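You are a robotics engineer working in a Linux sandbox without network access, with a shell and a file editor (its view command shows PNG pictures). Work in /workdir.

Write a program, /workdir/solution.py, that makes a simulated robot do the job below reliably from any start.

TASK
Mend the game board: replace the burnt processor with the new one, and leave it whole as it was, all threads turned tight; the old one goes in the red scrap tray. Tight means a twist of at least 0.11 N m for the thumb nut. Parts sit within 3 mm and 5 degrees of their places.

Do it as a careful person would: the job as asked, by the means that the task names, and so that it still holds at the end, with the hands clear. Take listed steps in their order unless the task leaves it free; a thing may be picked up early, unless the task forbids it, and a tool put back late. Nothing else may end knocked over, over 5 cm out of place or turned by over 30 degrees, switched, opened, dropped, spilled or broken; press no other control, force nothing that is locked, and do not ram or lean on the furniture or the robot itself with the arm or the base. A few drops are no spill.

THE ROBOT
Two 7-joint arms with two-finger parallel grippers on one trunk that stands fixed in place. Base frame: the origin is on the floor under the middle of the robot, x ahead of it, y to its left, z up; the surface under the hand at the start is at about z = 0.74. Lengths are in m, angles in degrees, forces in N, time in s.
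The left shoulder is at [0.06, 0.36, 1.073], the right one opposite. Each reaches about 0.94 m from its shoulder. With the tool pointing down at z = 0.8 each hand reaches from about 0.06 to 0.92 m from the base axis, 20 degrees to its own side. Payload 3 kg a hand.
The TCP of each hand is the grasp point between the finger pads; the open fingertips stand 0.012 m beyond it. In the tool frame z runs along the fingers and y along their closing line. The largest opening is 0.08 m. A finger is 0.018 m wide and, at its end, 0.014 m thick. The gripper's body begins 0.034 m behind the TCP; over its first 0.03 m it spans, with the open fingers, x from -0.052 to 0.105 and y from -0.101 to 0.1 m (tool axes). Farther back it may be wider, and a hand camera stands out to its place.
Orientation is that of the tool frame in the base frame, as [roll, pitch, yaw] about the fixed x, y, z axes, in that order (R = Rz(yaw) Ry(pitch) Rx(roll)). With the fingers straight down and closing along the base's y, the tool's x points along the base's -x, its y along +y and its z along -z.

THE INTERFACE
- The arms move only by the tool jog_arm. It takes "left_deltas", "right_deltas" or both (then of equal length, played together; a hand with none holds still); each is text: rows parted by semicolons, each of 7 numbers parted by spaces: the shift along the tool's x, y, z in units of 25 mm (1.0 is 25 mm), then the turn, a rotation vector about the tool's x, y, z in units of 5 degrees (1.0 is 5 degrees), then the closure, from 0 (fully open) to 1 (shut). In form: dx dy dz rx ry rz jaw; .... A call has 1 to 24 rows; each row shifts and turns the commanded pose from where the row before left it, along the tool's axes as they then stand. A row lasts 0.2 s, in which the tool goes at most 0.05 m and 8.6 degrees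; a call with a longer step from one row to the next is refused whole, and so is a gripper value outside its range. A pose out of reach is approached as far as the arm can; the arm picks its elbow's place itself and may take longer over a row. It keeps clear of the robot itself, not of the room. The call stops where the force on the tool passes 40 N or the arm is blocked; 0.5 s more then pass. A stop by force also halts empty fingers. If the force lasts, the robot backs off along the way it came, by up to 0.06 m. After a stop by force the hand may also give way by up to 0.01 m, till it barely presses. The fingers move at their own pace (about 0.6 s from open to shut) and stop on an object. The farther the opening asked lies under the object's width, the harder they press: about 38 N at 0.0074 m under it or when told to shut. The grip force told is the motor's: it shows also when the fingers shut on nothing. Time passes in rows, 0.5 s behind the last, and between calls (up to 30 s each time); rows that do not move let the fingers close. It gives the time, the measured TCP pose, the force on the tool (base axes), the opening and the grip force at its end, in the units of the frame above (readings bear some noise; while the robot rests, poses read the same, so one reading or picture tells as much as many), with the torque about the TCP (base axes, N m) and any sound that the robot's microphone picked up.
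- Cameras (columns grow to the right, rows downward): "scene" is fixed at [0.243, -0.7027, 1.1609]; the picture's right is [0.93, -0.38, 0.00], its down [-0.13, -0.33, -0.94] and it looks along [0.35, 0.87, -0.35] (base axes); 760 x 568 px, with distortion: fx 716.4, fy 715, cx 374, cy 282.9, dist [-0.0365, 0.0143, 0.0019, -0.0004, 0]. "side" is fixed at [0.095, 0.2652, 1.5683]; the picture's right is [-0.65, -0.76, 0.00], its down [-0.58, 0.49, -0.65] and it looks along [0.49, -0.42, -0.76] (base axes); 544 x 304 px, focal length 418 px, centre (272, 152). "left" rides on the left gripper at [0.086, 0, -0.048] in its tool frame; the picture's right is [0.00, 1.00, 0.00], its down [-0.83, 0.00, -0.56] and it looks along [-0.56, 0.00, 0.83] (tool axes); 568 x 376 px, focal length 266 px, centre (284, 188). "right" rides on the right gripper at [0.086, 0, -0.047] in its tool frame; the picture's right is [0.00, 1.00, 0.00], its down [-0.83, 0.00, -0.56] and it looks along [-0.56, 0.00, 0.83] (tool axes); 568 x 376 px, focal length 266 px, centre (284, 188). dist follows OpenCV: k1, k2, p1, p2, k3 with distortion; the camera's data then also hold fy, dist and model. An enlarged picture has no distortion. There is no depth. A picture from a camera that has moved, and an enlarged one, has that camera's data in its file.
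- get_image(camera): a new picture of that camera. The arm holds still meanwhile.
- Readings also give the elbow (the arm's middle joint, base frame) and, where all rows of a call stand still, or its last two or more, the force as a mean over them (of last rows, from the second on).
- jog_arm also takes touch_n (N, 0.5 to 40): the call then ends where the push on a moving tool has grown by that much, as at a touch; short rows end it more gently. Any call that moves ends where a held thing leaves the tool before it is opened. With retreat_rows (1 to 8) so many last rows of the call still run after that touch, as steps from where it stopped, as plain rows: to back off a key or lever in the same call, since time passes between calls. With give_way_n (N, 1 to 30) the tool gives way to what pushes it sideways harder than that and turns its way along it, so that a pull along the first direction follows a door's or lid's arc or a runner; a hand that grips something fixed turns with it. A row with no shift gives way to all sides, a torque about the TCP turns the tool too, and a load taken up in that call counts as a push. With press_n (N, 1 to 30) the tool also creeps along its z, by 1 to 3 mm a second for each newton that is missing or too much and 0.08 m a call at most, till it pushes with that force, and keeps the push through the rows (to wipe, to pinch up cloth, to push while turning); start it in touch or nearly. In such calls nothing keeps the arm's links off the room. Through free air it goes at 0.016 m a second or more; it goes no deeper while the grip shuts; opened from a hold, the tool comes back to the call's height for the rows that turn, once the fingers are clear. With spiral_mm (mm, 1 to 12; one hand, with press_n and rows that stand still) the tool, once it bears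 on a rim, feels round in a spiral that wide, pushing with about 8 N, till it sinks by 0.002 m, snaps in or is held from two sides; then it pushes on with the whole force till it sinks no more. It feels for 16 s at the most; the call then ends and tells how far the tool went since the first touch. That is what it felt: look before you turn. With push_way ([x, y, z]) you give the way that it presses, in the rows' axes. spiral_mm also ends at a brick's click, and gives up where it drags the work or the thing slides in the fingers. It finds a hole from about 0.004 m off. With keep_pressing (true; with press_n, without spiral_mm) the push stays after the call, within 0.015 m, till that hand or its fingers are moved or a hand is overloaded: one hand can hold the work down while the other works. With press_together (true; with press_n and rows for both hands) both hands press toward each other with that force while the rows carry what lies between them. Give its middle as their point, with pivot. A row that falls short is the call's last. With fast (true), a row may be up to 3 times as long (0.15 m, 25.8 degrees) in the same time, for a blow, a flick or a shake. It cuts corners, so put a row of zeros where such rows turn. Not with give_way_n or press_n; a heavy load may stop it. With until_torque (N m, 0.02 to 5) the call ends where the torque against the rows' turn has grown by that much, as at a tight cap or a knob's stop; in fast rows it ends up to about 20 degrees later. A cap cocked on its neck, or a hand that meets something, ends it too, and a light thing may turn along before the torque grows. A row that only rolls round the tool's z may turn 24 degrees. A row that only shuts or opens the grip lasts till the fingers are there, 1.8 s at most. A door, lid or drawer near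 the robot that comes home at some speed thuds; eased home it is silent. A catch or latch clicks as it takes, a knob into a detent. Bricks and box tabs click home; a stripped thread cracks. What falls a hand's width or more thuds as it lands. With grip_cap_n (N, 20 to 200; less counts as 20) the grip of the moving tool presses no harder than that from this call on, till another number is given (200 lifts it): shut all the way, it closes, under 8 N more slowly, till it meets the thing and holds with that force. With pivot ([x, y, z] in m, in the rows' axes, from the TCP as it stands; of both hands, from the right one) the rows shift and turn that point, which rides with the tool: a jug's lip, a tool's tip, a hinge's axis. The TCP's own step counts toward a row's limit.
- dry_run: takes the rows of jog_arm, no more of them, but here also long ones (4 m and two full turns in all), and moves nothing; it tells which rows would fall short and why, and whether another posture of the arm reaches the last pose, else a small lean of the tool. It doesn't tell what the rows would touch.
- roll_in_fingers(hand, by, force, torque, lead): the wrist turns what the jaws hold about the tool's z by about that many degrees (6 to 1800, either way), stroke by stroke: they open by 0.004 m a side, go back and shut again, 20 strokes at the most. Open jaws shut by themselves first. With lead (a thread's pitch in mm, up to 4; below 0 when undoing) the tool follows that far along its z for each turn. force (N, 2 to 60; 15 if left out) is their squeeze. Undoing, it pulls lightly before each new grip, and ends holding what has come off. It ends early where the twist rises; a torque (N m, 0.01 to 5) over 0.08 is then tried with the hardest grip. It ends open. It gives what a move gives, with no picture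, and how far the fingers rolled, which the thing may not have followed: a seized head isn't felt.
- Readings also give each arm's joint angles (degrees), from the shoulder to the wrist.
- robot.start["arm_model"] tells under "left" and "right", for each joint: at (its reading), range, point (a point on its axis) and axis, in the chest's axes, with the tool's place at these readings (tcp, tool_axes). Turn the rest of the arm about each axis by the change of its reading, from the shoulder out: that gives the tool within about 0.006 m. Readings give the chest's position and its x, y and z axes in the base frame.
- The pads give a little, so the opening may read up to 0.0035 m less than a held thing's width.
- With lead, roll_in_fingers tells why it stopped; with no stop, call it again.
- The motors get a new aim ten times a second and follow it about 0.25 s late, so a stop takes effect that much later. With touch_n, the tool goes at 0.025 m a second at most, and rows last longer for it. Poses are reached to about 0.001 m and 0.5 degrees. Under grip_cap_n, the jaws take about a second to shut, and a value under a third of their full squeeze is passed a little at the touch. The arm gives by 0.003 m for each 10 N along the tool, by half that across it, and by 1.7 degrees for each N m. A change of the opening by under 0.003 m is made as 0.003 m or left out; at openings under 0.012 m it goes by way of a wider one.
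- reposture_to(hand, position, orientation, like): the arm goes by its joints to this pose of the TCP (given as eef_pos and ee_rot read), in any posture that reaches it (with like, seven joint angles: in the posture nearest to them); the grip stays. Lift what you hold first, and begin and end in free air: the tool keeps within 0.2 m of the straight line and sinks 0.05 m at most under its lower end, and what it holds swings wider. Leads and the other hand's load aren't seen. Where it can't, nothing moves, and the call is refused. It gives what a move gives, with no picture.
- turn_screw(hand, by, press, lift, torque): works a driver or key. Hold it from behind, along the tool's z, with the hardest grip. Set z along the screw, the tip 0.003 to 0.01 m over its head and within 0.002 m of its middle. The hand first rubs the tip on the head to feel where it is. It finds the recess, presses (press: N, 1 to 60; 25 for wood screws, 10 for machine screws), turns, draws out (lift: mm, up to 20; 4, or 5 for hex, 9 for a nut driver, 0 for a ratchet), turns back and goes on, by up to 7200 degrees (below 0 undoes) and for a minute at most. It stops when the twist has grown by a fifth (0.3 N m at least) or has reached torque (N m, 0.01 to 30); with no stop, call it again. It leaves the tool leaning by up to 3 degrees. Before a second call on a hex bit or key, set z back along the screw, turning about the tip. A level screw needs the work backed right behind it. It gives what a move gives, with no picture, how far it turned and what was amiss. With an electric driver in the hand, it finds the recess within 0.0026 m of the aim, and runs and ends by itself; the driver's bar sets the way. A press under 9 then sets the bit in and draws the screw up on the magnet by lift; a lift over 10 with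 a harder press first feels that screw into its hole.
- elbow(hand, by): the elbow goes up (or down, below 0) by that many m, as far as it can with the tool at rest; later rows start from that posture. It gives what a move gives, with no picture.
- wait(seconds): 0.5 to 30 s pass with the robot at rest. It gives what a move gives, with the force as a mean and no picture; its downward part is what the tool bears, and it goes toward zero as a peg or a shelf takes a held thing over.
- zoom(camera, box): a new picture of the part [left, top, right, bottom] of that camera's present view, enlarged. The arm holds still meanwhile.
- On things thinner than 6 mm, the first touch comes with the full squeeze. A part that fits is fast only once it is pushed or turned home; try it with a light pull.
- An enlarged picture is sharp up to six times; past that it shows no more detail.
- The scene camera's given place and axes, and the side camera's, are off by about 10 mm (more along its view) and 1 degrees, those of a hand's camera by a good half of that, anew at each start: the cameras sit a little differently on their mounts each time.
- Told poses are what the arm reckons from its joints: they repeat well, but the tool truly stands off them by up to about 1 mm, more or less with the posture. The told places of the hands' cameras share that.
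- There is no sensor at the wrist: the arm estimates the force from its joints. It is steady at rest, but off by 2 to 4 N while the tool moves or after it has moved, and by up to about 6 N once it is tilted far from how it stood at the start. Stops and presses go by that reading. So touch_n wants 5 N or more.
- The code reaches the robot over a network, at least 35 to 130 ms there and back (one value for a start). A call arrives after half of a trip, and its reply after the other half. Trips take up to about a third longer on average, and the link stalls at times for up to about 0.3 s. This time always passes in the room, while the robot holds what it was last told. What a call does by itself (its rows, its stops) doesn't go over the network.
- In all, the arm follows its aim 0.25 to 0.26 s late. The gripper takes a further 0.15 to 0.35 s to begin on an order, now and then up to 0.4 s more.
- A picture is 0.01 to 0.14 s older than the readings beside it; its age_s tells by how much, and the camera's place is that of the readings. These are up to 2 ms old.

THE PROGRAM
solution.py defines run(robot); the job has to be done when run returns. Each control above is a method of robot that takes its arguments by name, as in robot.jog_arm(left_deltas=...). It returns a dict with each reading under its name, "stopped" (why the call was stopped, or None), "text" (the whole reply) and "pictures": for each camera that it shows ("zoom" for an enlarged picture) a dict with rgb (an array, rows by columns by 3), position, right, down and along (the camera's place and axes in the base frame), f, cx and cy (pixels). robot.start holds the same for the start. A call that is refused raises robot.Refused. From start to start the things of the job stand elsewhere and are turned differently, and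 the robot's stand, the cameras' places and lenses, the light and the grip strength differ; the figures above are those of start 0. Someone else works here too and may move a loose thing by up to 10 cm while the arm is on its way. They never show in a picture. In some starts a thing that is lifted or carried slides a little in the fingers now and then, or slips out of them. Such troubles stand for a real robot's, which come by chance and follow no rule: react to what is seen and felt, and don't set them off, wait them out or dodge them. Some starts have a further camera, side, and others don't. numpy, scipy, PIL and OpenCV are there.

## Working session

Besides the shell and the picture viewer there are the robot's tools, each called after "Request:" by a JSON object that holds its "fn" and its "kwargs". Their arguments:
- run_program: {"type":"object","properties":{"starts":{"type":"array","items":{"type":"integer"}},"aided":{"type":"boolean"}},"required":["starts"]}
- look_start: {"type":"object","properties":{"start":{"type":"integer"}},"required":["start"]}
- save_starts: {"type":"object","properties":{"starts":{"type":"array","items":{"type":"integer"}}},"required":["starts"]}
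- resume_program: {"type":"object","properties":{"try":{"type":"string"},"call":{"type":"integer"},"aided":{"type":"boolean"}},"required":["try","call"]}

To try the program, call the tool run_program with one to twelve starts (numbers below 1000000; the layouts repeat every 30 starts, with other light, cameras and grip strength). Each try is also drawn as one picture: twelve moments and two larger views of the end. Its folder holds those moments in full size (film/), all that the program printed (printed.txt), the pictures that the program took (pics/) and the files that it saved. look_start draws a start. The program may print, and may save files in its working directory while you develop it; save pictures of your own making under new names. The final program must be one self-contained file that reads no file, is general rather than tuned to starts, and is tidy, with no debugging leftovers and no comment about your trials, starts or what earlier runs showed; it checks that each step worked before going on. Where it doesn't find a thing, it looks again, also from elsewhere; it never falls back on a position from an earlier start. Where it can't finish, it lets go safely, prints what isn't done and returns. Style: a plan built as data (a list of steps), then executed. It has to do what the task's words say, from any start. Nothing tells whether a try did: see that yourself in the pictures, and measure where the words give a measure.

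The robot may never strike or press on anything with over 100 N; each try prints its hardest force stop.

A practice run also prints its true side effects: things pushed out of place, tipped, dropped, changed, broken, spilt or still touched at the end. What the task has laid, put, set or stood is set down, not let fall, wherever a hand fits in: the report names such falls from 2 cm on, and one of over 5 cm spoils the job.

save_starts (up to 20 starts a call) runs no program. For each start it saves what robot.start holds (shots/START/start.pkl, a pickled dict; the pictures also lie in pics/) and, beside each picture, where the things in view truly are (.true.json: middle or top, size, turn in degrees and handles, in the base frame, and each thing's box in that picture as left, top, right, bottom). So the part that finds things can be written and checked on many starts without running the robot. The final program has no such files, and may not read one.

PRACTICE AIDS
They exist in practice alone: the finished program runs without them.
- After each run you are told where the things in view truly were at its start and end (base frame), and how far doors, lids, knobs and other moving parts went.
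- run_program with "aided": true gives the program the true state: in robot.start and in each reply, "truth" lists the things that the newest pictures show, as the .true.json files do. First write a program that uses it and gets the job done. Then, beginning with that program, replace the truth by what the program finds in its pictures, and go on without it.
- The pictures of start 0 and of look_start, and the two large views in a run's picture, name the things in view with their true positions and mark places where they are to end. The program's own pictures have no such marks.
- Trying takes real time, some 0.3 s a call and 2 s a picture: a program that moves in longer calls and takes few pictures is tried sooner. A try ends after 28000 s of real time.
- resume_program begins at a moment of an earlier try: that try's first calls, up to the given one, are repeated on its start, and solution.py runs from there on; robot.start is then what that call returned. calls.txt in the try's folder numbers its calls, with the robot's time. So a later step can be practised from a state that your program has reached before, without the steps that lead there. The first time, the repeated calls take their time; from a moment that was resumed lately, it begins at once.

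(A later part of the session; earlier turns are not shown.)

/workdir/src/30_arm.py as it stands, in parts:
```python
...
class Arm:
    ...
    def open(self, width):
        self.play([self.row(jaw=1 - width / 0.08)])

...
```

```bash
cd /workdir; cat src/00_head.py src/30_arm.py src/35_parts.py
```

```text
"""Replace the burnt processor of the game board and put the cooler back on.

The hand cameras find every part by fitting a model of its edges.  PLAN, near
the end of the file, lists the steps of the job; run() carries them out.
"""
import copy
import heapq
import itertools
import math
from contextlib import suppress
from dataclasses import dataclass, field

import cv2
import numpy as np
from scipy import fft
from scipy.spatial.transform import Rotation

MM = 0.001
TABLE_Z = 0.74
UP = np.array([0.0, 0.0, 1.0])


class Trouble(Exception):
    """A step did not work out."""


class OutOfReach(Trouble):
    """An arm fell short of a pose."""


# --------------------------------------------------------------------------
# Poses: 4 x 4 matrices, in metres
# --------------------------------------------------------------------------

def pose_at(x=0.0, y=0.0, z=0.0, yaw=0.0):
    c, s = math.cos(math.radians(yaw)), math.sin(math.radians(yaw))
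    return np.array([[c, -s, 0, x], [s, c, 0, y], [0, 0, 1, z], [0, 0, 0, 1.0]])


def pose_of(shift, turn):
    """The pose made of a shift and a rotation vector."""
    pose = np.eye(4)
    pose[:3, :3] = Rotation.from_rotvec(turn).as_matrix()
    pose[:3, 3] = shift
    return pose


def twist_of(pose):
    """Shift and rotation vector of a pose, as six numbers."""
    return np.r_[pose[:3, 3], Rotation.from_matrix(pose[:3, :3]).as_rotvec()]


def between(first, second):
    """The second pose in the frame of the first."""
    return np.linalg.inv(first) @ second


def apply(pose, points):
    return np.asarray(points, float) @ pose[:3, :3].T + pose[:3, 3]


def unit(vectors):
    return vectors / (np.linalg.norm(vectors, axis=-1, keepdims=True) + 1e-12)


def pitched(degrees):
    return pose_of(0, (0, math.radians(degrees), 0))


def raised(pose, height):
    return pose_at(z=height) @ pose


def at_height(pose, z):
    return raised(pose, z - pose[2, 3])


def yaw_of(pose):
    return math.degrees(math.atan2(pose[1, 0] - pose[0, 1], pose[0, 0] + pose[1, 1]))


def tilt_of(pose):
    return math.degrees(math.acos(min(1.0, max(-1.0, pose[2, 2]))))


def upright(pose):
    return pose_at(*pose[:3, 3], yaw_of(pose))


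def wrapped(angle, period=360.0):
    return (angle + period / 2) % period - period / 2


def apart(first, second):
    """Level distance between two poses."""
    return math.hypot(*(first[:2, 3] - second[:2, 3]))


# --------------------------------------------------------------------------
# One arm and its camera
# --------------------------------------------------------------------------

TO_TOOL = np.array([-1.0, 1.0, -1.0])
NEAR, REACH = 0.295, 0.765  # level distances from the shoulder between which the hand works well
WRIST = (-192.0, 88.0)      # usable range of the wrist's roll
STUD_TOP = TABLE_Z + 73 * MM
CLEAR_Z = STUD_TOP + 14 * MM    # fingers and loads pass over everything at this height
GRIP_N = 28
TOUCH_N = 6
ROLL_ROW = 23.9


def as_text(rows):
    return "; ".join(" ".join("%.5f" % value for value in row) for row in rows)


class Arm:
    def __init__(self, robot, side):
        self.robot, self.side = robot, side
        self.sign = 1 if side == "left" else -1
        self.shoulder = np.array([0.06, 0.36 * self.sign])
        self.home = pose_at(0.58, 0.52 * self.sign, 1.0)    # beyond the reach of the other hand
        self.cramped = False    # has fallen short of a pose in its present posture
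        self.read(robot.start)
        self.aim = self.pose
        self.jaw = min(1.0, max(0.0, 1 - self.width / 0.08))
        self.load = None
        picture = robot.start["pictures"][side]
        self.offset = camera_axes(picture).inv().apply(picture["position"] - self.pose[:3, 3])
        self.mount = np.eye(4)
        self.calibrated = False
        self.setbacks = 0       # in the present step

    def read(self, reply):
        turn = Rotation.from_euler("xyz", reply[self.side + "_ee_rot"], degrees=True)
        self.pose = pose_of(reply[self.side + "_eef_pos"], turn.as_rotvec()) @ np.diag([*TO_TOOL, 1])
        self.width = reply[self.side + "_width"]
        self.squeeze = reply[self.side + "_grasp_force"]
        self.time = reply["time"]
        self.joints = reply[self.side + "_joint angles"]

    # ---- where the hand can go

    def distance(self, pose):
        return np.linalg.norm(pose[:2, 3] - self.shoulder)

    def strain(self, pose):
        """The distance, with a place too near to the shoulder counted as that much too far."""
        distance = self.distance(pose)
        return distance if distance > NEAR else REACH + NEAR - distance

    def bearing(self, pose):
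        x, y = pose[:2, 3] - self.shoulder
        return math.degrees(math.atan2(y, x))

    def wrist_for(self, pose):
        """About the wrist's roll that this hand pose takes."""
        middle = sum(WRIST) / 2
        return middle + wrapped(self.sign * (yaw_of(pose) - self.bearing(pose)) - middle)

    def can_face(self, pose):
        return WRIST[0] <= self.wrist_for(pose) <= WRIST[1]

    def with_wrist(self, pose, wrist):
        """The upright hand pose at that place that has the wrist at that roll."""
        return pose_at(*pose[:3, 3], self.bearing(pose) + self.sign * wrist)

    def within_reach(self, pose):
        """The pose, moved toward the shoulder or away from it as far as it needs to be."""
        distance = self.distance(pose)
        shift = np.clip(distance, NEAR + 0.015, REACH + 0.015) - distance
        return pose_at(*unit(pose[:2, 3] - self.shoulder) * shift) @ pose

    def swing(self, target):
        """The roll to make first, where the short way round to the target would run the wrist into its stop."""
        present = self.joints[6] + wrapped(self.wrist_for(self.aim) - self.joints[6])
        swing = self.sign * (self.wrist_for(target) - present) + self.bearing(target) - self.bearing(self.aim)
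        return swing if abs(swing) > 70 else 0.0

    def reaches(self, target):
        if not self.can_face(target):
            return False
        if tilt_of(target) < 5:
            return True
        swing, over = self.swing(target), self.over(target)
        corners = [self.aim @ pose_at(yaw=swing), upright(over), over, target]
        rows = self.roll_rows(swing, 90)
        rows += [row for leg in zip(corners, corners[1:]) for row in self.path_rows(*leg, [0.5, 1])]
        return "every row is in reach" in self.robot.dry_run(**{self.side + "_deltas": as_text(rows)})["text"]

    def hang(self, pose):
        """How far the load, or the hand with a little to spare, reaches below the TCP."""
        fingertips = lowest(pose @ hand_boxes(self.width, self.width)) - 1.3 * MM
        return pose[2, 3] - min(fingertips, lowest(pose @ self.load.hold @ self.load.box) if self.load else math.inf)

    def over(self, pose):
        """The pose, raised as far as it takes to pass over everything."""
        return at_height(pose, max(pose[2, 3], CLEAR_Z + max(self.hang(pose), self.hang(upright(pose)))))

    # ---- moving

    def row(self, shift=(0, 0, 0), turn=(0, 0, 0), jaw=None):
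        return [*(TO_TOOL * shift / 0.025), *(TO_TOOL * np.degrees(turn) / 5), self.jaw if jaw is None else jaw]

    def roll_rows(self, degrees, most=ROLL_ROW, jaw=None):
        count = math.ceil(abs(degrees) / most - 1e-6)
        return [self.row(turn=(0, 0, math.radians(degrees) / count), jaw=jaw) for _ in range(count)]

    def path_rows(self, start, end, fractions):
        turn = twist_of(between(start, end))[3:]
        rows = []
        for done, reached in zip([0.0, *fractions], fractions):
            axes = start[:3, :3] @ Rotation.from_rotvec(turn * done).as_matrix()
            rows.append(self.row(axes.T @ (end - start)[:3, 3] * (reached - done), turn * (reached - done)))
        return rows

    def play(self, rows, **options):
        """Run the rows.  Returns why they stopped early, if they did."""
        for first in range(0, len(rows), 24):
            batch = rows[first:first + 24]
            reply = self.robot.jog_arm(**{self.side + "_deltas": as_text(batch)}, **options)
            self.read(reply)
            self.jaw = batch[-1][6]
            for row in batch:
                self.aim = self.aim @ pose_of(TO_TOOL * row[:3] * 0.025, np.radians(TO_TOOL * row[3:6] * 5))
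            short = "out of reach" in reply["text"]
            if reply["stopped"] or short or "press_n" in options:
                self.aim = self.pose
            if self.load and ("left the tool" in (reply["stopped"] or "") or not self.holds(self.load)):
                raise Trouble("the %s slipped out of the hand" % self.unload("loose").name)
            if short:
                self.cramped = True
                raise OutOfReach("a pose is out of the %s arm's reach" % self.side)
            if reply["stopped"]:
                return reply["stopped"]
        return None

    def move(self, target, swing=0.0):
        """Go through free air in a straight line, easing in and out."""
        lag = (self.pose - self.aim)[:3, 3]
        if np.linalg.norm(lag) > 1.5 * MM:
            self.aim = pose_at(*lag) @ self.aim
        start = self.aim @ pose_at(yaw=swing)
        change = twist_of(between(start, target))
        stride = 0.025 if self.load else 0.045
        count = math.ceil(1e-6 + math.pi / 2 * max(np.linalg.norm(change[:3]) / stride,
                                                   math.degrees(np.linalg.norm(change[3:])) / 8.4))
        fractions = (1 - np.cos(np.arange(1, count + 1) * math.pi / count)) / 2
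        if self.play(self.roll_rows(swing) + self.path_rows(start, target, fractions)):
            raise Trouble("the %s arm was stopped on its way" % self.side)

    def rise(self):
        """Get the hand upright and above everything."""
        if tilt_of(self.aim) > 60:
            self.move(self.aim @ pose_at(z=0.05))
            self.move(upright(self.aim @ pose_at(z=0.15)))
        over = self.over(self.aim)
        if over[2, 3] > self.aim[2, 3] + 2 * MM:
            self.move(over)
        if tilt_of(self.aim) > 5:
            self.move(upright(self.aim))

    def unwind(self):
        """Go home and take up the plain posture again."""
        with suppress(OutOfReach):
            self.move(at_height(self.aim, self.home[2, 3]))
            self.move(self.home, self.swing(self.home))
        with suppress(self.robot.Refused):
            self.read(self.robot.reposture_to(hand=self.side, position=self.home[:3, 3].tolist(),
                                              orientation=[180, 0, 180],
                                              like=self.robot.start[self.side + "_joint angles"]))
        self.aim, self.cramped = self.pose, False
        self.play([self.row()])

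    def travel(self, target):
        """Go to the target by a way that passes over everything.

        Work near the shoulder can twist the upper arm round, which would then run the joints into their stops.
        """
        self.rise()
        if self.cramped or abs(self.joints[2]) > 90:
            self.unwind()
        over = self.over(target)
        level = upright(over) if tilt_of(target) > 5 else over
        self.move(level, self.swing(level))
        if level is not over:
            self.move(over)
        if over[2, 3] > target[2, 3] + 1e-6:
            self.move(target)

    def settle(self, target):
        """Go to the target and take out what the arm is then still off by."""
        self.move(target)
        for allowed in np.linspace(0.3, 0.65, 8) * MM:
            error = (target - self.pose)[:3, 3]
            if math.hypot(*error[:2]) < allowed and abs(error[2]) < 0.7 * MM:
                break
            self.play([self.row(0.5 * self.aim[:3, :3].T @ error)])

    def feel(self, *legs, way=UP, touch=TOUCH_N):
        """Go with or against the way through (height, step) legs.  Tells whether something was met."""
        rows, start = [], way @ self.pose[:3, 3]
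        height = start
        for goal, step in legs:
            count = round(abs(goal - height) / step)
            if (goal - height) * (legs[-1][0] - start) > 0 and count:
                rows += [self.row(way @ self.aim[:3, :3] * (goal - height) / count)] * count
                height = goal
        return bool(rows and self.play(rows, touch_n=touch))

    # ---- gripping

    def open(self, width):
        self.play([self.row(jaw=1 - width / 0.08)])

    def shut(self):
        self.play([self.row(jaw=1.0)], grip_cap_n=GRIP_N)

    def holds(self, part):
        return self.squeeze > 5 and -4 * MM < self.width - part.width < 3.5 * MM

    def take_load(self, part, hold):
        self.load, part.hold, part.place = part, hold, "hand"

    def unload(self, place):
        part, self.load = self.load, None
        part.pose, part.place = self.pose @ part.hold, place
        return part

    # ---- looking

    def look(self):
        self.play([self.row()])
        picture = self.robot.get_image(camera=self.side)["pictures"][self.side]
        return View(picture, self.pose[:3, 3], self.offset, self.mount)

    def zoom(self, view, points):
        """An enlarged picture of these points in the view just taken."""
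        rows, columns = view.rgb.shape[:2]
        pixels, _ = view.project(points)
        low, high = pixels.min(0) - 8, pixels.max(0) + 8
        half = np.clip(max((high - low) / (columns, rows)), 1 / 6, 1) * np.array([columns, rows]) / 2
        middle = np.clip((low + high) / 2, half, (columns, rows) - half)
        box = [int(value) for value in (*(middle - half), *(middle + half))]
        picture = self.robot.zoom(camera=self.side, box=box)["pictures"]["zoom"]
        return View(picture, self.pose[:3, 3], self.offset, self.mount)


# --------------------------------------------------------------------------
# The parts, and the ways to hold them
# --------------------------------------------------------------------------

PITCH = 0.7 * MM
THREAD = 4 * MM             # a seated nut rises this far before it is free
LEAN = (-26.0, 48.0)        # how far the hand can pitch with its fingertips on the mat
FLOORS = {"mat": TABLE_Z, "scrap": TABLE_Z + 4 * MM, "spares": TABLE_Z + 12 * MM}


@dataclass(eq=False)
class Part:
    name: str
    shape: Shape
    seat: np.ndarray            # its place, in the board's frame
    width: float
    grip: float                 # height of the TCP over its foot when held
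    opening: float
    place: str = "seat"         # seat, hand, one of FLOORS, or loose: anywhere and any way up
    pose: np.ndarray = None     # where it was last seen or let go
    hold: np.ndarray = None     # its pose in the hand
    nudge: float = 0.0          # correction to the grip in the seat, learnt from misses
    tried: list = field(default_factory=list)       # grasps that did not lead on

    @property
    def box(self):
        return boxes((self.width / MM, self.width / MM, 0, self.shape.height / MM, 0, 0))

    def sits(self, pose, board):
        """Whether the part is in its seat when it has this pose."""
        error = between(board @ self.seat, pose)
        if self.shape is NUT:
            return math.hypot(*error[:2, 3]) < 2 * MM and abs(error[2, 3]) < THREAD - 0.8 * MM and tilt_of(error) < 8
        return (np.linalg.norm(error[:3, 3]) < 2.2 * MM and tilt_of(error) < 3
                and abs(wrapped(yaw_of(error), self.shape.period)) < 3)

    def held_plainly(self, hold):
        """Whether the part is held the way that it goes into its seat."""
        return (tilt_of(hold) < 3 and np.linalg.norm(hold[:3, 3] + self.grip * UP) < 2.5 * MM
                and (self.shape is NUT or abs(wrapped(yaw_of(hold), 180)) < 10))

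    def way_down(self, hold):
        """The hand's pitch for setting the part down, and the tilt that the part then has.

        A square part that is nearly upside down is laid flat that way, to be turned over by the two hands.
        """
        pitch = math.degrees(math.atan2(hold[0, 2], hold[2, 2]))
        wanted = 180 if self.shape is not NUT and abs(pitch) > 135 else 0
        lean = float(np.clip(wrapped(wanted - pitch), *LEAN))
        return lean, abs(wrapped(pitch + lean))

    def effort(self, hold):
        """A cost for what it takes to get the part from this hold to standing upright on the mat."""
        lean, tilt = self.way_down(hold)
        if tilt > 179:
            return 6 + abs(lean) / 20
        falls_back = tilt > (110 if self.shape is NUT else 92)
        return abs(lean) / 60 + min(tilt / 12, 2.5 + tilt / 60) + 5 * falls_back

    def grasps(self):
        """Every way to straddle the part: a cost for how poor the grip is, the hand's pose and the opening."""
        half_z = self.shape.height / 2
        half_x = 1.5 * MM if self.shape is NUT else self.width / 2
        middle, deepest = self.pose @ pose_at(z=half_z), self.grip - half_z
        if self.shape is NUT:
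            yaws = math.degrees(math.atan2(middle[2, 1], middle[2, 0])) + np.arange(0, 360, 15)
        else:
            yaws = np.arange(0, 360, 90)
        for yaw, pitch in itertools.product(yaws, range(0, 360, 6)):
            if tilt_of(middle @ pose_at(yaw=yaw) @ pitched(pitch)) > LEAN[1] + 1:
                continue
            sine, cosine = math.sin(math.radians(pitch)), math.cos(math.radians(pitch))
            top = 1 / max(abs(sine) / half_x, abs(cosine) / half_z) + 12 * MM
            rises = {deepest, max(deepest, top - 7 * MM), max(deepest, top - 4.2 * MM)}
            for rise, side, opening in itertools.product(rises, (0, -1, 1), (self.opening, self.width + 7 * MM)):
                along = side * max(0.0, half_x - 9 * MM) * math.copysign(1, cosine)
                hand = middle @ pose_at(yaw=yaw) @ pose_at(x=along) @ pitched(pitch) @ pose_at(side * 5.5 * MM, 0, rise)
                yield (rise - deepest) / (8 * MM) + 0.4 * abs(side) + 0.6 * (opening < self.opening), hand, opening


def make_parts():
    def part(name, shape, seat, width, grip, opening, place="seat"):
        return Part(name, shape, pose_at(*np.array(seat) * MM), width * MM, grip * MM, opening * MM, place)

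    parts = [
        part("first nut", NUT, (*STUDS[0], 66), 17, 14, 28),
        part("second nut", NUT, (*STUDS[1], 66), 17, 14, 28),
        part("fan guard", GUARD, (0, 0, 60), 50, 13.6, 64),
        part("fan", FAN, (0, 0, 45), 50, 16, 64),
        part("heat sink", SINK, (0, 0, 25), 50, 19, 64),
        part("burnt processor", PROCESSOR, (0, 0, 17), 27.5, 15.4, 40),
        part("new processor", PROCESSOR, (0, 0, 17), 27.5, 15.4, 40, "spares"),
    ]
    return {part.name: part for part in parts}


def turned_like(shape, pose, model):
    """Of the poses in which the shape looks the same, the one turned most like the model."""
    gap = yaw_of(between(pose, model))
    return pose @ pose_at(yaw=gap - wrapped(gap, shape.period) if shape.period else gap)


def right_colour(part, view, pose):
    """Tells the burnt processor from the new one, where its lid shows."""
    if part.shape is not PROCESSOR or tilt_of(pose) > 45:
        return True
    red, _, blue = colour_at(view, pose, [(x, y, 8) for x, y in ((-11, 6), (-11, 11), (11, 11), (11, -11))])
    return (red > 1.35 * blue) == (part.name == "burnt processor")


def tray_kind(view, pose):
    red, green, blue = colour_at(view, pose, [(x, y, 4) for x in (-27, 27) for y in (-27, 0, 27)])
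    if green < 0.56 * red and 0.7 * green < blue < 0.57 * red:
        return "scrap"
    return "spares" if green < 0.88 * red and blue > green else None
```

```bash
cd /workdir; cat dev/x_tight5.py; cat build.sh; ls pics | grep -i leaf; ls runs | tail -20; cat dev/spy.py
```

```text
# ======================= development only: what decides whether a nut meets a hard stop?
def _state(job, arm, nut):
    job.robot.get_image(camera=arm.side)
    tr = _S["truth"]; tr = tr["things"] if isinstance(tr, dict) else tr
    at = (job.board @ nut.seat)[:2, 3]
    t = min((t for t in tr if t["name"] == "thumb nut"), key=lambda t: math.dist(t["centre"][:2], at))
    b = [t["yaw"] for t in tr if t["name"] == "game board"][0]
    return t["yaw"] - b if math.dist(t["centre"][:2], at) < 0.01 else math.nan
def _rises(job):
    out, arm = [], job.active
    for name in ("first nut", "second nut"):
        if job.parts[name].place != "seat": out.append("-"); continue
        job.locate(arm, job.parts[name]); out.append("%.1f" % (job.rise_of(job.parts[name]) / MM))
    tr = _S["truth"]; tr = tr["things"] if isinstance(tr, dict) else tr
    return "[%s g%s]" % ("/".join(out), "".join(str(t.get("tilt")) for t in tr if t["name"] == "fan guard"))
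def _strokes(job, nut, way, grips):
    arm = job.active
    job.straddle(arm, nut, job.rise_of(nut) - MM * (way < 0), way); y = _state(job, arm, nut); out = []
    for grip in grips:
        job.stroke(arm, nut, way * STROKE, grip=grip); z = _state(job, arm, nut)
        d = (z - y) * way; out.append((d + 30) % 360 - 30); y = z
    return "%s%s(%s =%.0f)" % (nut.name[0], "+" if way < 0 else "-", " ".join("%d:%.0f" % p for p in zip(grips, out)), sum(out))
def _do(job, action, *a):
    if not carry_out(job, action, *a): raise Trouble("gave up")
def _say(*a): print(*a); _log("SAY", *a)
def _press(job, top, force):
    arm = job.active; job.see_board(arm)
    place = raised(job.board, top + 12 * MM); place = place if arm.can_face(place) else place @ pose_at(yaw=180)
    arm.jaw = 1.0; arm.travel(raised(place, 6 * MM)); arm.settle(raised(place, 4 * MM)); out = []
    for n in (5, force, 5):
        r = job.robot.jog_arm(**{arm.side + "_deltas": as_text([arm.row()] * 12)}, press_n=n); arm.read(r); arm.aim = arm.pose
        out.append("%dN z%.1f F%.0f%s" % (n, (arm.pose[2, 3] - place[2, 3]) / MM, r[arm.side + "_ft_force"][2], " SOUND" if "sound" in r["text"].lower() else ""))
    arm.feel((arm.over(arm.pose)[2, 3], 4 * MM), touch=30); arm.open(0.04)
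    return "press(%s)" % ", ".join(out)
def _exp(job):
    kind = min({1: (0.567, 0.032), 2: (0.636, 0.055), 3: (0.654, -0.061), 4: (0.592, -0.071), 5: (0.612, 0.126), 6: (0.512, 0.066)}.items(), key=lambda kv: math.dist(kv[1], job.board[:2, 3]))[0]
    f, s = job.parts["first nut"], job.parts["second nut"]; ramp = (20, 20, 20, 20, 28, 36)
    _say("E", kind, _rises(job))
    off = ["fan guard", "fan", "heat sink", "burnt processor"][:kind]
    for name in ["first nut", "second nut"] + off: _do(job, Job.bring, name, "scrap" if kind > 4 and "burnt" in name else "mat")
    for name in off[::-1]:
        _do(job, Job.bring, "new processor" if kind > 4 and "burnt" in name else name, "seat")
        if kind == 5 and "burnt" in name: _say("cpu", _press(job, 25 * MM, 30))
    if kind == 6: _say("guard", _press(job, 66 * MM, 30))
    _do(job, Job.run_down, "first nut", 1.4 * MM); _do(job, Job.run_down, "second nut", 1.4 * MM)
    _say(_rises(job), _strokes(job, s, -1, ramp), _rises(job), _strokes(job, f, -1, ramp), _rises(job))
PLAN[2:] = [("exp", lambda job: attempt(job, _exp)), PLAN[-1]]
#!/bin/sh
# build.sh [dev]
cd /workdir
if [ "$1" = dev ]; then cat src/*.py dev/spy.py $2 > solution.py; else cat src/*.py > solution.py; fi
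python3 -m py_compile solution.py && wc -l solution.py
r_leaf.png
r_leaf00.png
r_leaf01.png
r_leaf10.png
r_leaf11.png
r_leaf20.png
r_leaf21.png
r_leaf30.png
r_leaf31.png
033_start246
033_start259
034_start182
035_start112
035_start118
035_start175
035_start182
035_start190
035_start243
036_start112
036_start118
036_start244
036_start246
036_start259
037_start112
037_start118
037_start190
037_start244
037_start246
037_start259


# ======================= development logging (not part of the final program)
import pickle as _pk, time as _tm, traceback as _tb
_L = open("log.txt", "w")
_S = dict(t=0.0, n=0, truth=None, views=[], depth=0)
def _log(*a):
    print("%6.1f %4d " % (_S["t"], _S["n"]) + "  " * _S["depth"] + " ".join(str(x) for x in a), file=_L, flush=True)
def _p(pose):
    if pose is None: return "None"
    return "(%.1f %.1f %.1f y%.1f t%.1f)" % (*(pose[:3, 3] * 1e3), yaw_of(pose), tilt_of(pose))
def _fmt(x):
    if isinstance(x, np.ndarray) and x.shape == (4, 4): return _p(x)
    if isinstance(x, Part): return "<%s %s>" % (x.name, x.place)
    if isinstance(x, Arm): return x.side
    if isinstance(x, View): return "view%d" % x.number
    if isinstance(x, Shape): return [k for k, v in globals().items() if v is x][0]
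    if isinstance(x, (float, np.floating)): return "%.4f" % x
    if isinstance(x, (list, tuple)): return "[" + " ".join(_fmt(v) for v in x[:3]) + "]"
    if isinstance(x, np.ndarray): return np.array2string(x, precision=3, suppress_small=True, threshold=8).replace("\n", "")
    return str(x)
class _Robot:
    def __init__(s, robot):
        s.robot, s.start, s.Refused = robot, robot.start, robot.Refused
        s.truth(robot.start)
    def truth(s, r):
        tr = r.get("truth")
        if not tr: return
        _S["truth"] = tr
        things = tr["things"] if isinstance(tr, dict) else tr
        seen = _S.setdefault("seen", {})
        k = {}
        for t in things:
            if "centre" not in t or "yaw" not in t: continue
            k[t["name"]] = k.get(t["name"], 0) + 1
            key = t["name"] + str(k[t["name"]])
            val = "%s yaw %.0f tilt %s" % ([round(v * 1e3) for v in t["centre"]], t["yaw"] + 90, t.get("tilt"))
            if seen.get(key) != val:
                seen[key] = val; _log("      TRUTH", key, val)
    def __getattr__(s, name):
        def call(**kw):
            _S["n"] += 1
            r = getattr(s.robot, name)(**kw)
            _S["t"] = r.get("time", _S["t"])
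            side = "left" if "left_deltas" in kw or kw.get("hand") == "left" else "right"
            if name in ("get_image", "zoom"):
                s.truth(r)
            elif name == "dry_run":
                _log("  . dry", r["text"][:150])
            else:
                rows = kw.get(side + "_deltas", "")
                opts = {k: v for k, v in kw.items() if not k.endswith("deltas")}
                _log("  . %s %s n%d %s -> %s w%.1f g%.0f F%s M%.2f j7 %.0f %s" % (name[:4], side[0], rows.count(";") + 1, opts or "",
                     np.round(np.array(r[side + "_eef_pos"]) * 1e3, 1).tolist(), r[side + "_width"] * 1e3, r[side + "_grasp_force"],
                     np.round(r[side + "_ft_force"], 1).tolist(), r[side + "_moment"][2], r[side + "_joint angles"][6], "STOP " + r["stopped"] if r["stopped"] else ""))
                if abs(r[side + "_joint angles"][2]) > 45: _log("    POSTURE", r[side + "_joint angles"])
                extra = [l for l in r["text"].split("\n") if l and not l.startswith(("left_", "right_", "time", "chest"))]
                if extra and (name != "jog_arm" or "sound" in r["text"].lower() or "reach" in r["text"] or "press_n" in kw or "heard" in r["text"]): _log("    text:", " | ".join(extra)[:400])
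            return r
        return call
_vi = View.__init__
def _view_init(self, picture, tcp, offset, mount):
    _vi(self, picture, tcp, offset, mount)
    self.number = _S["n"]
    _S["views"].append(dict(n=_S["n"], told=self.told, mount=mount, f=self.f, centre=self.centre, truth=_S["truth"], tcp=np.array(tcp)))
View.__init__ = _view_init
def _wrap(owner, name, quiet=False):
    f = getattr(owner, name) if owner else globals()[name]
    def g(*a, **k):
        args = " ".join(_fmt(x) for x in (a[1:] if owner else a))
        if not quiet: _log(name, args)
        _S["depth"] += 1; t0 = _tm.process_time()
        try:
            r = f(*a, **k)
        except Exception as e:
            _S["depth"] -= 1; _log("!!", name, type(e).__name__, e); raise
        _S["depth"] -= 1
        if quiet: _log(name, args[:90], "=>", _fmt(r), "cpu%.1f" % (_tm.process_time() - t0))
        elif r is not None: _log(name, "=>", _fmt(r))
        if name == "check_hold": _log("hold", _p(a[-1].hold), twist_of(a[-1].hold)[3:].round(3))
        if name == "locate": _log("located", _fmt(a[2]), _p(a[2].pose))
        if name in ("pick", "turn_over"): _log("hold", _p(a[2].hold))
        if name == "map_mat": _log("free", len(a[0].free[0]))
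        if name == "track_board": _log("board", _p(a[0].board))
        if name == "calibrate": _log("board", _p(a[0].board), "mount", (twist_of(a[1].mount) * ([1e3] * 3 + [57.3] * 3)).round(2))
        if name == "settle": _log("settled", ((a[0].pose - a[1])[:3, 3] * 1e3).round(2), "yaw %.2f tilt %.2f" % (wrapped(yaw_of(a[0].pose) - yaw_of(a[1])), tilt_of(a[0].pose)))
        return r
    if owner: setattr(owner, name, g)
    else: globals()[name] = g
    return f, g
_swap = {}
for _c in (Bench, Job):
  for _n, _f in list(vars(_c).items()):
    if callable(_f) and not _n.startswith("_") and _n not in ("survey", "use", "arm_for", "ready", "leads", "others", "standing", "goal", "suits", "tray", "arm_to_bring"):
        _a, _b = _wrap(_c, _n, _n in ("choose", "rise_of", "free_spot")); _swap[_a] = _b
PLAN = [(s[0], _swap.get(s[1], s[1]), *s[2:]) for s in PLAN]
for _n in ("settle", "feel"): _wrap(Arm, _n)
for _n in ("find", "tray_kind", "guesses", "agreed"): _wrap(None, _n, True)
_fit = fit
def fit(shape, pose, views, *a, **k):
    r = _fit(shape, pose, views, *a, **k)
    import sys
    if sys._getframe(1).f_code.co_name not in ("find", "<listcomp>", "evidence", "guesses", "agreed"):
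        _log("fit", _fmt(shape), _fmt(views), _p(pose), "=>", _p(r[0]), "%.2f" % r[1])
    return r
_run = run
def run(robot):
    try:
        _run(_Robot(robot))
        print("sim time %.0f, calls %d" % (_S["t"], _S["n"]))
    except Exception:
        _log(_tb.format_exc()); print(_tb.format_exc()[-600:])
    finally:
        _pk.dump(_S["views"], open("views.pkl", "wb"))
```

View /workdir/pics/r_leaf.png

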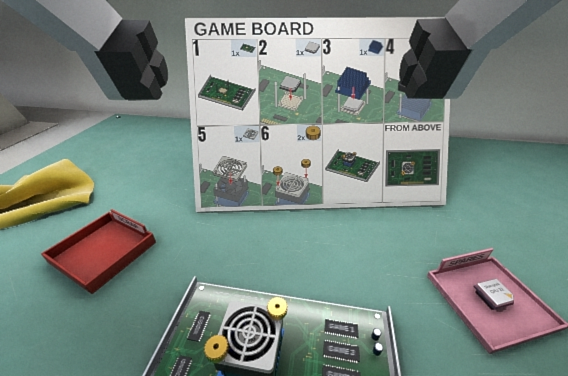

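```bash
cd /workdir; for r in runs/037_*; do echo $r; cat $r/printed.txt | cut -c1-300; done; python3 -c "
from PIL import Image
import glob
for f in sorted(glob.glob('pics/r_leaf*')): print(f, Image.open(f).size)"
```

```text
runs/037_start112
E 4 [0.4/0.2 g0]
[1.4/1.2 g0] s+(20:267 20:243 20:0 20:0 28:0 36:1 =511) [1.4/0.2 g0] f+(20:249 20:262 20:0 20:0 28:0 36:0 =511) [0.5/0.2 g0]
The board is mended.
sim time 806, calls 498
runs/037_start118
E 5 [-0.1/-0.1 g0]
cpu press(5N z-0.1 F5, 30N z-0.2 F30, 5N z-0.1 F6)
  trouble: the grip missed the heat sink
[1.7/1.6 g0] s+(20:270 20:270 20:270 20:248 28:32 36:17 =1107) [1.6/-0.4 g2] f+(20:270 20:262 20:229 20:89 28:0 36:1 =851) [-0.2/-0.4 g0]
The board is mended.
sim time 873, calls 548
runs/037_start190
E 6 [0.2/0.1 g0]
guard press(5N z-0.7 F5, 30N z-1.5 F30, 5N z-0.7 F5)
[1.3/1.8 g0] s+(20:270 20:268 20:272 20:261 28:25 36:24 =1120) [1.3/-0.3 g2] f+(20:263 20:229 20:79 20:0 28:-1 36:1 =571) [0.3/-0.2 g0]
The board is mended.
sim time 917, calls 577
runs/037_start244
E 1 [-0.1/-0.1 g0]
[1.5/1.6 g0] s+(20:267 20:271 20:270 20:83 28:-1 36:0 =890) [1.6/-0.1 g0] f+(20:270 20:269 20:271 20:64 28:0 36:0 =874) [-0.1/-0.1 g0]
The board is mended.
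sim time 556, calls 330
runs/037_start246
E 2 [0.1/0.1 g0]
[1.7/1.7 g0] s+(20:267 20:273 20:270 20:51 28:0 36:0 =861) [1.8/0.0 g0] f+(20:269 20:270 20:270 20:82 28:0 36:0 =891) [0.0/0.0 g0]
The board is mended.
sim time 667, calls 396
runs/037_start259
E 3 [0.2/0.1 g0]
[1.1/1.0 g0] s+(20:270 20:231 20:0 20:0 28:0 36:0 =501) [1.1/0.0 g0] f+(20:270 20:230 20:-1 20:0 28:0 36:0 =499) [0.0/-0.0 g0]
The board is mended.
sim time 774, calls 476
pics/r_leaf.png (568, 376)
pics/r_leaf00.png (568, 376)
pics/r_leaf01.png (568, 376)
pics/r_leaf10.png (568, 376)
pics/r_leaf11.png (568, 376)
pics/r_leaf20.png (568, 376)
pics/r_leaf21.png (568, 376)
pics/r_leaf30.png (568, 376)
pics/r_leaf31.png (568, 376)
```

```bash
cd /workdir; cat dev/x_tight4.py | sed -n 1,60p; grep -il "thud" runs/*/log.txt | head -3; grep -ih "thud\|crack\|click" runs/*/log.txt | cut -c1-200 | sed 's/^ *[0-9.]* *[0-9]* *//' | sort | uniq -c | sort -rn | head -5; ls shots | head -40; ls shots/0 shots/0/pics
```

```text
# ======================= development only: what decides whether a nut meets a hard stop?
def _state(job, arm, nut):
    job.robot.get_image(camera=arm.side)
    tr = _S["truth"]; tr = tr["things"] if isinstance(tr, dict) else tr
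    at = (job.board @ nut.seat)[:2, 3]
    t = min((t for t in tr if t["name"] == "thumb nut"), key=lambda t: math.dist(t["centre"][:2], at))
    b = [t["yaw"] for t in tr if t["name"] == "game board"][0]
    return t["yaw"] - b if math.dist(t["centre"][:2], at) < 0.01 else math.nan
def _rises(job):
    out, arm = [], job.active
    for name in ("first nut", "second nut"):
        if job.parts[name].place != "seat": out.append("-"); continue
        job.locate(arm, job.parts[name]); out.append("%.1f" % (job.rise_of(job.parts[name]) / MM))
    tr = _S["truth"]; tr = tr["things"] if isinstance(tr, dict) else tr
    return "[%s g%s]" % ("/".join(out), "".join(str(t.get("tilt")) for t in tr if t["name"] == "fan guard"))
def _strokes(job, nut, way, grips):
    arm = job.active
    job.straddle(arm, nut, job.rise_of(nut) - MM * (way < 0), way); y = _state(job, arm, nut); out = []
    for grip in grips:
        job.stroke(arm, nut, way * STROKE, grip=grip); z = _state(job, arm, nut)
        d = (z - y) * way; out.append((d + 30) % 360 - 30); y = z
    return "%s%s(%s =%.0f)" % (nut.name[0], "+" if way < 0 else "-", " ".join("%d:%.0f" % p for p in zip(grips, out)), sum(out))
def _do(job, action, *a):
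    if not carry_out(job, action, *a): raise Trouble("gave up")
def _say(*a): print(*a); _log("SAY", *a)
def _roll(job, nut):
    arm = job.active; job.straddle(arm, nut, job.rise_of(nut), -1); texts = []
    for _ in range(3):
        r = job.robot.roll_in_fingers(hand=arm.side, by=1800, lead=0.7, torque=0.15); arm.read(r); arm.aim = arm.pose
        texts.append(" ".join(l for l in r["text"].split("\n") if not l.startswith(("left", "right", "time", "chest")))[-130:])
        if "torque" in texts[-1] or "twist" in texts[-1]: break
    arm.open(nut.opening)
    return "roll{%s}" % texts[-1]
def _exp(job):
    kind = min({"A": (0.567, 0.032), "B": (0.636, 0.055), "b": (0.654, -0.061), "C": (0.592, -0.071), "D": (0.612, 0.126)}.items(), key=lambda kv: math.dist(kv[1], job.board[:2, 3]))[0]
    f, s = job.parts["first nut"], job.parts["second nut"]; ramp = (20, 20, 28, 36)
    _say(kind, _rises(job))
    if kind == "A":
        _say(_strokes(job, f, 1, (28, 28)), _rises(job), _strokes(job, f, -1, (20,) + ramp), _rises(job))
        _say(_strokes(job, f, 1, (28,) * 5), _rises(job), _strokes(job, f, -1, (20,) * 4 + ramp), _rises(job))
        _do(job, Job.bring, "first nut", "mat"); _do(job, Job.run_down, "first nut", 1 * MM)
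        _say("off and on", _rises(job), _strokes(job, f, -1, (20, 20) + ramp), _rises(job))
    elif kind == "D":
        _say(_strokes(job, f, 1, (28,) * 4), _strokes(job, s, 1, (28,) * 4), _rises(job), _strokes(job, f, -1, (20,) * 3 + ramp), _rises(job),
             _strokes(job, s, -1, (20,) * 3 + ramp), _rises(job))
        _do(job, Job.bring, "second nut", "mat")
        _say("second off", _strokes(job, f, 1, (28,) * 2), _rises(job), _strokes(job, f, -1, (20,) + ramp), _rises(job))
    else:
        _do(job, Job.bring, "first nut", "mat"); _do(job, Job.bring, "second nut", "mat")
        if kind in "Bb":
            for nut in (f, s):
                if kind == "b": job.stroke = lambda *a, **k: job.active.open(0.028)
                _do(job, Job.bring, nut.name, "seat"); job.__dict__.pop("stroke", None)
                _say(_rises(job), _roll(job, nut), _rises(job))
        else:
            _do(job, Job.run_down, "first nut", 1 * MM); _do(job, Job.run_down, "second nut", 1 * MM)
            _say(_rises(job))
            for _ in range(4):
                _say(_strokes(job, f, -1, (20,)), _strokes(job, s, -1, (20,)), _rises(job))
runs/014_start1/log.txt
runs/014_start11/log.txt
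runs/014_start2/log.txt
      1 text: right joints allow a turn about the tool's z of: [90.0, -290.0] | heard: thud
      1 text: right joints allow a turn about the tool's z of: [80.0, -300.0] | heard: thud | stopped in row 13 (right hand): the held thing left the tool; the commanded pose is now the 
      1 text: right joints allow a turn about the tool's z of: [60.0, -300.0] | heard: thud
      1 text: right joints allow a turn about the tool's z of: [270.0, -50.0] | heard: thud | stopped in row 17 (right hand): the held thing left the tool; the commanded pose is now the me
      1 text: right joints allow a turn about the tool's z of: [230.0, -100.0] | heard: thud | stopped in row 8 (right hand): the held thing left the tool; the commanded pose is now the me
0
1
10
11
12
13
14
15
16
17
18
19
2
20
21
22
23
24
25
26
27
28
29
3
4
5
6
7
8
9
shots/0:
pics
start.pkl

shots/0/pics:
000_left.json
000_left.png
000_left.true.json
000_right.json
000_right.png
000_right.true.json
000_scene.json
000_scene.png
000_scene.true.json
000_side.json
000_side.png
000_side.true.json
```

```bash
cd /workdir; cat src/40_bench.py
```

```text
# --------------------------------------------------------------------------
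# The bench: where everything is
# --------------------------------------------------------------------------

def honeycomb(pitch, radius):
    """Points of a hexagonal grid round the origin, the nearest first."""
    grid = [pitch * np.array([i + j / 2, j * 0.866]) for i, j in itertools.product(range(-4, 5), repeat=2)]
    return sorted((point for point in grid if math.hypot(*point) < radius), key=lambda point: math.hypot(*point))


def cube(centre, half):
    return centre + half * np.array(list(itertools.product((-1, 1), (-1, 1), (-0.5, 0.5))))


ROUND_THE_BOARD = ((65, 0.15), (-20, 0.19), (-105, 0.15), (-185, 0.19), (-145, 0.16), (-60, 0.16), (20, 0.16))
TILES = honeycomb(0.05, 0.105)
VANTAGES = [(np.zeros(2), wrist) for wrist in (30, -90, -170)] + [(shift, 30) for shift in honeycomb(0.19, 0.2)[1:]]


class Bench:
    def __init__(self, robot):
        self.robot = robot
        self.arms = [Arm(robot, "left"), Arm(robot, "right")]
        self.active = None
        self.parts = make_parts()
        self.board = None
        self.trays = {}
        self.mat = None         # its hue
        self.free = None        # places on it, and the room round each

    # ---- the arms

    @property
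    def time(self):
        return max(arm.time for arm in self.arms)

    def use(self, arm):
        """Make that arm the working one, with the other out of its way."""
        if arm is not self.active:
            for other in self.arms:
                if other is not arm and self.active in (None, other):
                    other.travel(other.home)
            self.active = arm
        return arm

    def arm_for(self, *poses):
        """The arm that reaches the poses best.  Where both do, they take turns after every three setbacks."""
        strain = {arm: max(arm.strain(pose) for pose in poses) for arm in self.arms}
        return min(self.arms, key=lambda arm: (max(strain[arm], REACH), arm.setbacks // 3, strain[arm]))

    def ready(self, arm):
        self.use(arm)
        if not arm.calibrated:
            self.calibrate(arm)
        return arm

    def calibrate(self, arm):
        """Learn how the camera sits on the hand from four views round the board."""
        self.see_board(arm)
        views, poses = [], []
        for wrist, height in ROUND_THE_BOARD:
            place = arm.within_reach(raised(self.board @ pose_at(y=-0.015), height))
            arm.travel(arm.with_wrist(place, wrist))
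            view = arm.look()
            pose = self.spot_board(view, self.board[:2, 3], 0.03)
            if pose is not None:
                views.append(view)
                poses.append(pose)
            if len(views) == 4:
                break
        else:
            raise Trouble("lost sight of the board")
        shares = [agreement(BOARD, pose, [view]) for view, pose in zip(views, poses)]
        terms = np.vstack([np.c_[np.eye(3)[:, :2], -view.pose[:3, :3]] for view in views])
        seen = np.concatenate([pose[:3, 3] - (0, 0, TABLE_Z) for pose in poses])
        x, y, *shift = np.linalg.lstsq(terms, seen, rcond=None)[0]
        for view in views:
            view.mount = arm.mount @ pose_at(*shift)
        spans = (3, 2, 1.5, 1.2, 1, 0.7, 0.5, 0.5)
        board, _ = fit(BOARD, pose_at(x, y, TABLE_Z, yaw_of(poses[1])), views, LEVEL, spans, calibrate=True)
        if any(agreement(BOARD, board, [view]) < 0.65 * share for view, share in zip(views, shares)):
            raise Trouble("the views of the board disagree")
        self.board, arm.mount, arm.calibrated = board, views[0].mount, True

    # ---- the board, the trays and the mat

    def survey(self, arms):
        """Views of the whole bench from high up, one after another."""
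        for x, y in ((0.38, 0.14), (0.54, 0.28), (0.54, 0.0), (0.40, 0.40)):
            for arm in arms:
                self.use(arm).travel(pose_at(x, y * arm.sign, 1.04))
                yield arm.look()

    def spot_board(self, view, centre, radius):
        """The board's pose as the view shows it, or None.  A camera not yet calibrated leaves its height open."""
        if self.active.calibrated:
            free, feet = slack(20, 0.7, 0.15, 20), [TABLE_Z]
        else:
            free, feet = slack(20, 20, 1, 20), TABLE_Z + np.linspace(-0.02, 0.02, 5)
        found = [pair for foot in feet for pair in find(BOARD, view, centre, radius, foot, free)]
        pose, share = max(found, key=lambda pair: pair[1], default=(None, 0))
        return fit(BOARD, pose, [view], free, (0.7, 0.5))[0] if share > 0.33 else None

    def track_board(self, view, centre, radius):
        """Note where this view shows the board.  Tells whether it does."""
        pose = self.spot_board(view, centre, radius)
        if pose is not None:
            height = pose[2, 3] if self.active.calibrated else TABLE_Z
            self.board = at_height(upright(pose), np.clip(height, TABLE_Z - MM, TABLE_Z + MM))
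        return pose is not None

    def find_board(self):
        views = self.survey([self.active] if self.active else self.arms)
        if not any(self.track_board(view, view.pose[:2, 3] + (0.25, 0), 0.36) for view in views):
            raise Trouble("the board is nowhere to be seen")

    def see_board(self, arm):
        """Look at the board from right above it, and return that view."""
        for _ in range(4):
            place = arm.within_reach(raised(self.board, 0.135))
            arm.travel(place if arm.can_face(place) else arm.with_wrist(place, 70))
            view, before = arm.look(), self.board
            if not self.track_board(view, before[:2, 3], 0.13):
                self.find_board()
            elif apart(before, self.board) < 0.015:
                return view
        raise Trouble("the board can't be made out")

    def spot_tray(self, view, kind, centre, radius):
        for score, pose in search_level(TRAY, view.reds(), centre, radius, TABLE_Z, count=8):
            if score > 0.45 and tray_kind(view, pose) == kind:
                self.trays[kind] = pose_at(*pose[:3, 3], wrapped(yaw_of(pose), 90))
                return True
        return False

    def tray(self, kind):
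        """Where that tray stands; it is looked for if that isn't known."""
        if kind in self.trays:
            return self.trays[kind]
        for arm in self.arms if kind == "scrap" else self.arms[::-1]:
            for view in self.survey([arm]):
                if self.spot_tray(view, kind, view.pose[:2, 3] + (0.25, 0), 0.4):
                    return self.trays[kind]
        raise Trouble("the %s tray is nowhere to be seen" % kind)

    def map_mat(self):
        """Find bare places on the mat, before and beside the board, that both arms reach."""
        arm = self.ready(self.arm_for(self.board))
        cell, centre, bare = 5 * MM, self.board[:2, 3] - (0.1, 0), False
        for side in (0, 0.14, -0.14):
            arm.travel(arm.within_reach(pose_at(max(0.34, centre[0] - 0.12), centre[1] + side, 1.0)))
            seen, self.mat = bare_mat(arm.look(), centre, 0.32, cell, self.mat)
            bare = bare | seen
            room = cv2.distanceTransform(np.pad(bare, 1).astype(np.uint8), cv2.DIST_L2, 5)[1:-1:2, 1:-1:2] * cell
            spots, room = centre + (2 * np.argwhere(room > 0.04) - len(bare) // 2) * cell, room[room > 0.04]
            good = (np.linalg.norm(spots - self.board[:2, 3], axis=1) > 0.16) & (spots[:, 0] < self.board[0, 3] + 0.02)
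            for other in self.arms:
                distances = np.linalg.norm(spots - other.shoulder, axis=1)
                good &= (distances > NEAR + 0.06) & (distances < REACH - 0.045)
            self.free = spots[good], room[good]
            if good.sum() > 350:
                return
        if good.sum() < 60:
            raise Trouble("there is no room on the mat")

    def others(self, part):
        """The other parts whose place is known, each with its pose."""
        return [(other, self.board @ other.seat if other.place == "seat" else other.pose)
                for other in self.parts.values()
                if other is not part and (other.place == "seat" or other.pose is not None)]

    def standing(self, part):
        """Boxes round all that is known to stand on the bench, but for this part."""
        things = [self.board @ BOARD_BOXES] + [pose @ other.box for other, pose in self.others(part)]
        things += [tray @ TRAY_BOXES for tray in self.trays.values()]
        return np.concatenate(things + ([self.trays["spares"] @ PAD_BOX] if "spares" in self.trays else []))

    def leaflet_foot(self, pose):
        """The nearest that the leaflet behind the board can stand, given that something lies at that pose."""
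        return pose_at(max(self.board[0, 3] + 0.11, pose[0, 3] + 0.04), self.board[1, 3], TABLE_Z)

    def free_spot(self, part, wanted):
        """A place on the bare mat near the board, with the wanted room round it if that can be had."""
        spots, room = self.free
        posts = np.array([pose_at(*spot, TABLE_Z) for spot in spots]) @ boxes((1, 1, 0, 80, 0, 0))
        room = np.minimum(room, gaps(posts, self.standing(part)).min(1))
        from_stack = np.linalg.norm(spots - self.board[:2, 3], axis=1)
        cost = from_stack - 3 * np.minimum(room, wanted)
        cost += 30 * (np.maximum(0, 0.052 - room) + np.maximum(0, 0.16 - from_stack))
        return pose_at(*spots[cost.argmin()], TABLE_Z, yaw_of(self.board))

    # ---- parts that stand where they were put

    def locate(self, arm, part):
        """See where the part is now."""
        if part.place == "seat":
            found = self.see_seated(arm, part)
        else:
            found = part.place in FLOORS and self.see_standing(arm, part)
        if not found:
            self.trace(arm, part)

    def see_seated(self, arm, part):
        view = self.see_board(arm)
        part.pose = seat = self.board @ part.seat
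        if part.shape is NUT:
            close = arm.zoom(view, apply(raised(seat, 2 * MM), NUT.points))
            x, y, _ = seat[:3, 3] - view.pose[:3, 3]
            facing = pose_at(*seat[:3, 3], math.degrees(math.atan2(y, x)))
            pose, share = max((fit(NUT, raised(facing, rise * MM), [close], UP_OR_ACROSS, (1.5, 1, 0.7, 0.5))
                               for rise in (0, 2, 4)), key=lambda found: found[1])
            part.pose = at_height(seat, pose[2, 3])
            return share > 0.5 and pose[2, 3] > seat[2, 3] - 1.5 * MM
        pose = self.examine(arm, view, part, seat, slack(1.5, 1, 1, 2))
        if pose is None or not part.sits(pose, self.board):
            return False
        part.pose = at_height(upright(pose), seat[2, 3])
        return True

    def see_standing(self, arm, part):
        foot, back = FLOORS[part.place], 0.0
        for _ in range(4):
            arm.travel(arm.within_reach(pose_at(part.pose[0, 3] - back, part.pose[1, 3], foot + 0.105)))
            pose = self.spot(arm, arm.look(), part, foot)
            if pose is None and back:
                break
            if pose is None:
                back = 0.1
                continue
            right_below, part.pose, back = not back and apart(pose, part.pose) < 0.03, pose, 0.0
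            if right_below:
                return True
        return False

    def spot(self, arm, view, part, foot):
        """Search the view for the part, standing upright at that height."""
        found = [pose for pose, share in find(part.shape, view, part.pose[:2, 3], 0.13, foot)
                 if share > 0.25 and all(apart(pose, other) > 0.015 for _, other in self.others(part))]
        for pose in found[:2]:
            pose = self.examine(arm, view, part, pose, slack(20, 0.7, 0.3, 20))
            if pose is not None and abs(pose[2, 3] - foot) < 2.5 * MM:
                return turned_like(part.shape, upright(pose), part.pose)
        return None

    def examine(self, arm, view, part, pose, free):
        """Fit the part closely in an enlarged picture.  Returns its pose, or None if it isn't there."""
        close = arm.zoom(view, apply(pose, part.shape.points))
        pose, share = fit(part.shape, pose, [close], free, (2, 1.4, 1, 0.7, 0.5, 0.4))
        return pose if share > 0.55 and right_colour(part, close, pose) else None

    # ---- parts that may lie anywhere, any way up

    def trace(self, arm, part):
        """Search round the part's last place for it."""
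        threaded, part.place = part.shape is NUT and part.place == "seat", "loose"
        self.see_board(arm)
        known = [other.shape.middle(pose) for other, pose in self.others(part)]

        def possible(pose):
            middle = part.shape.middle(pose)
            return middle[2] > TABLE_Z - 8 * MM and all(math.dist(middle, other) > 8 * MM for other in known)

        for lead in self.leads(arm, part, possible):
            pose = self.inspect(arm, part, lead)
            if pose is not None and possible(pose):
                part.pose = turned_like(part.shape, pose, part.pose)
                on_stud = threaded and apart(pose, self.board @ part.seat) < 2.5 * MM and tilt_of(pose) < 8
                part.place = "seat" if on_stud or part.sits(pose, self.board) else "loose"
                return
            known.append(part.shape.middle(lead))
        raise Trouble("the %s is nowhere to be seen" % part.name)

    def look_for(self, arm, part, place):
        """A view from that place, or from as near to it as the hand can turn in front of the leaflet."""
        farthest = self.leaflet_foot(part.pose)[0, 3] + (place[2, 3] - TABLE_Z) / 2 - 0.105
        arm.travel(pose_at(x=min(0.0, farthest - place[0, 3])) @ place)
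        return arm.look()

    def leads(self, arm, part, possible):
        """Poses in which something like the part shows, from one vantage after another."""
        shape = part.shape
        for shift, wrist in VANTAGES:
            centre = part.pose[:2, 3] + shift
            place = arm.with_wrist(pose_at(*centre, 0.95), wrist) @ pose_at(x=-0.04)
            if not 0.25 < place[0, 3] < self.leaflet_foot(part.pose)[0, 3] + 0.05:
                continue
            view, found = self.look_for(arm, part, arm.within_reach(place)), [(0.0, None)]
            for tile in centre + TILES:
                middle = np.r_[tile, TABLE_Z + 0.02]
                if (not view.shows(view.project(middle)[0])
                        or bare_mat(view, tile, 0.04, 3 * MM, self.mat)[0].mean() > 0.99):
                    continue
                sight = middle - view.pose[:3, 3]
                centres = [middle + sight * rise / sight[2] for rise in (-0.01, 0.012, 0.034, 0.056)]
                centres = centres[:2] + [high for high in centres[2:] if math.dist(high[:2], self.board[:2, 3]) < 0.07]
                close = arm.zoom(view, cube(middle, 0.03 + shape.radius))
                found += [(support, pose) for support, pose in guesses(shape, close, centres, 0.032, 30)
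                          if possible(pose) and right_colour(part, close, pose)][:1]
                if found[-1][0] > 0.5:
                    break
            for support, pose in sorted(found, key=lambda guess: -guess[0])[:2]:
                if support > 0.12 and possible(pose):
                    yield pose

    def inspect(self, arm, part, lead):
        """Look at a lead from three sides.  Returns the part's pose, or None if it isn't the part."""
        shape, middle = part.shape, part.shape.middle(lead)
        views, poses = [], [lead]
        for wrist in (60, -60, -180):
            place = arm.with_wrist(arm.within_reach(pose_at(*middle[:2], max(0.85, middle[2] + 0.095))), wrist)
            views.append(arm.zoom(self.look_for(arm, part, place), cube(middle, shape.radius + 0.012)))
            poses += [pose for _, pose in guesses(shape, views[-1], [middle], 0.012 + 0.2 * shape.radius, 12)[:3]]
        _, pose = agreed(shape, poses, views)
        alike = np.mean([likeness(shape, pose, view) for view in views]) > 0.37
        return pose if alike and sum(right_colour(part, view, pose) for view in views) > 1 else None
```

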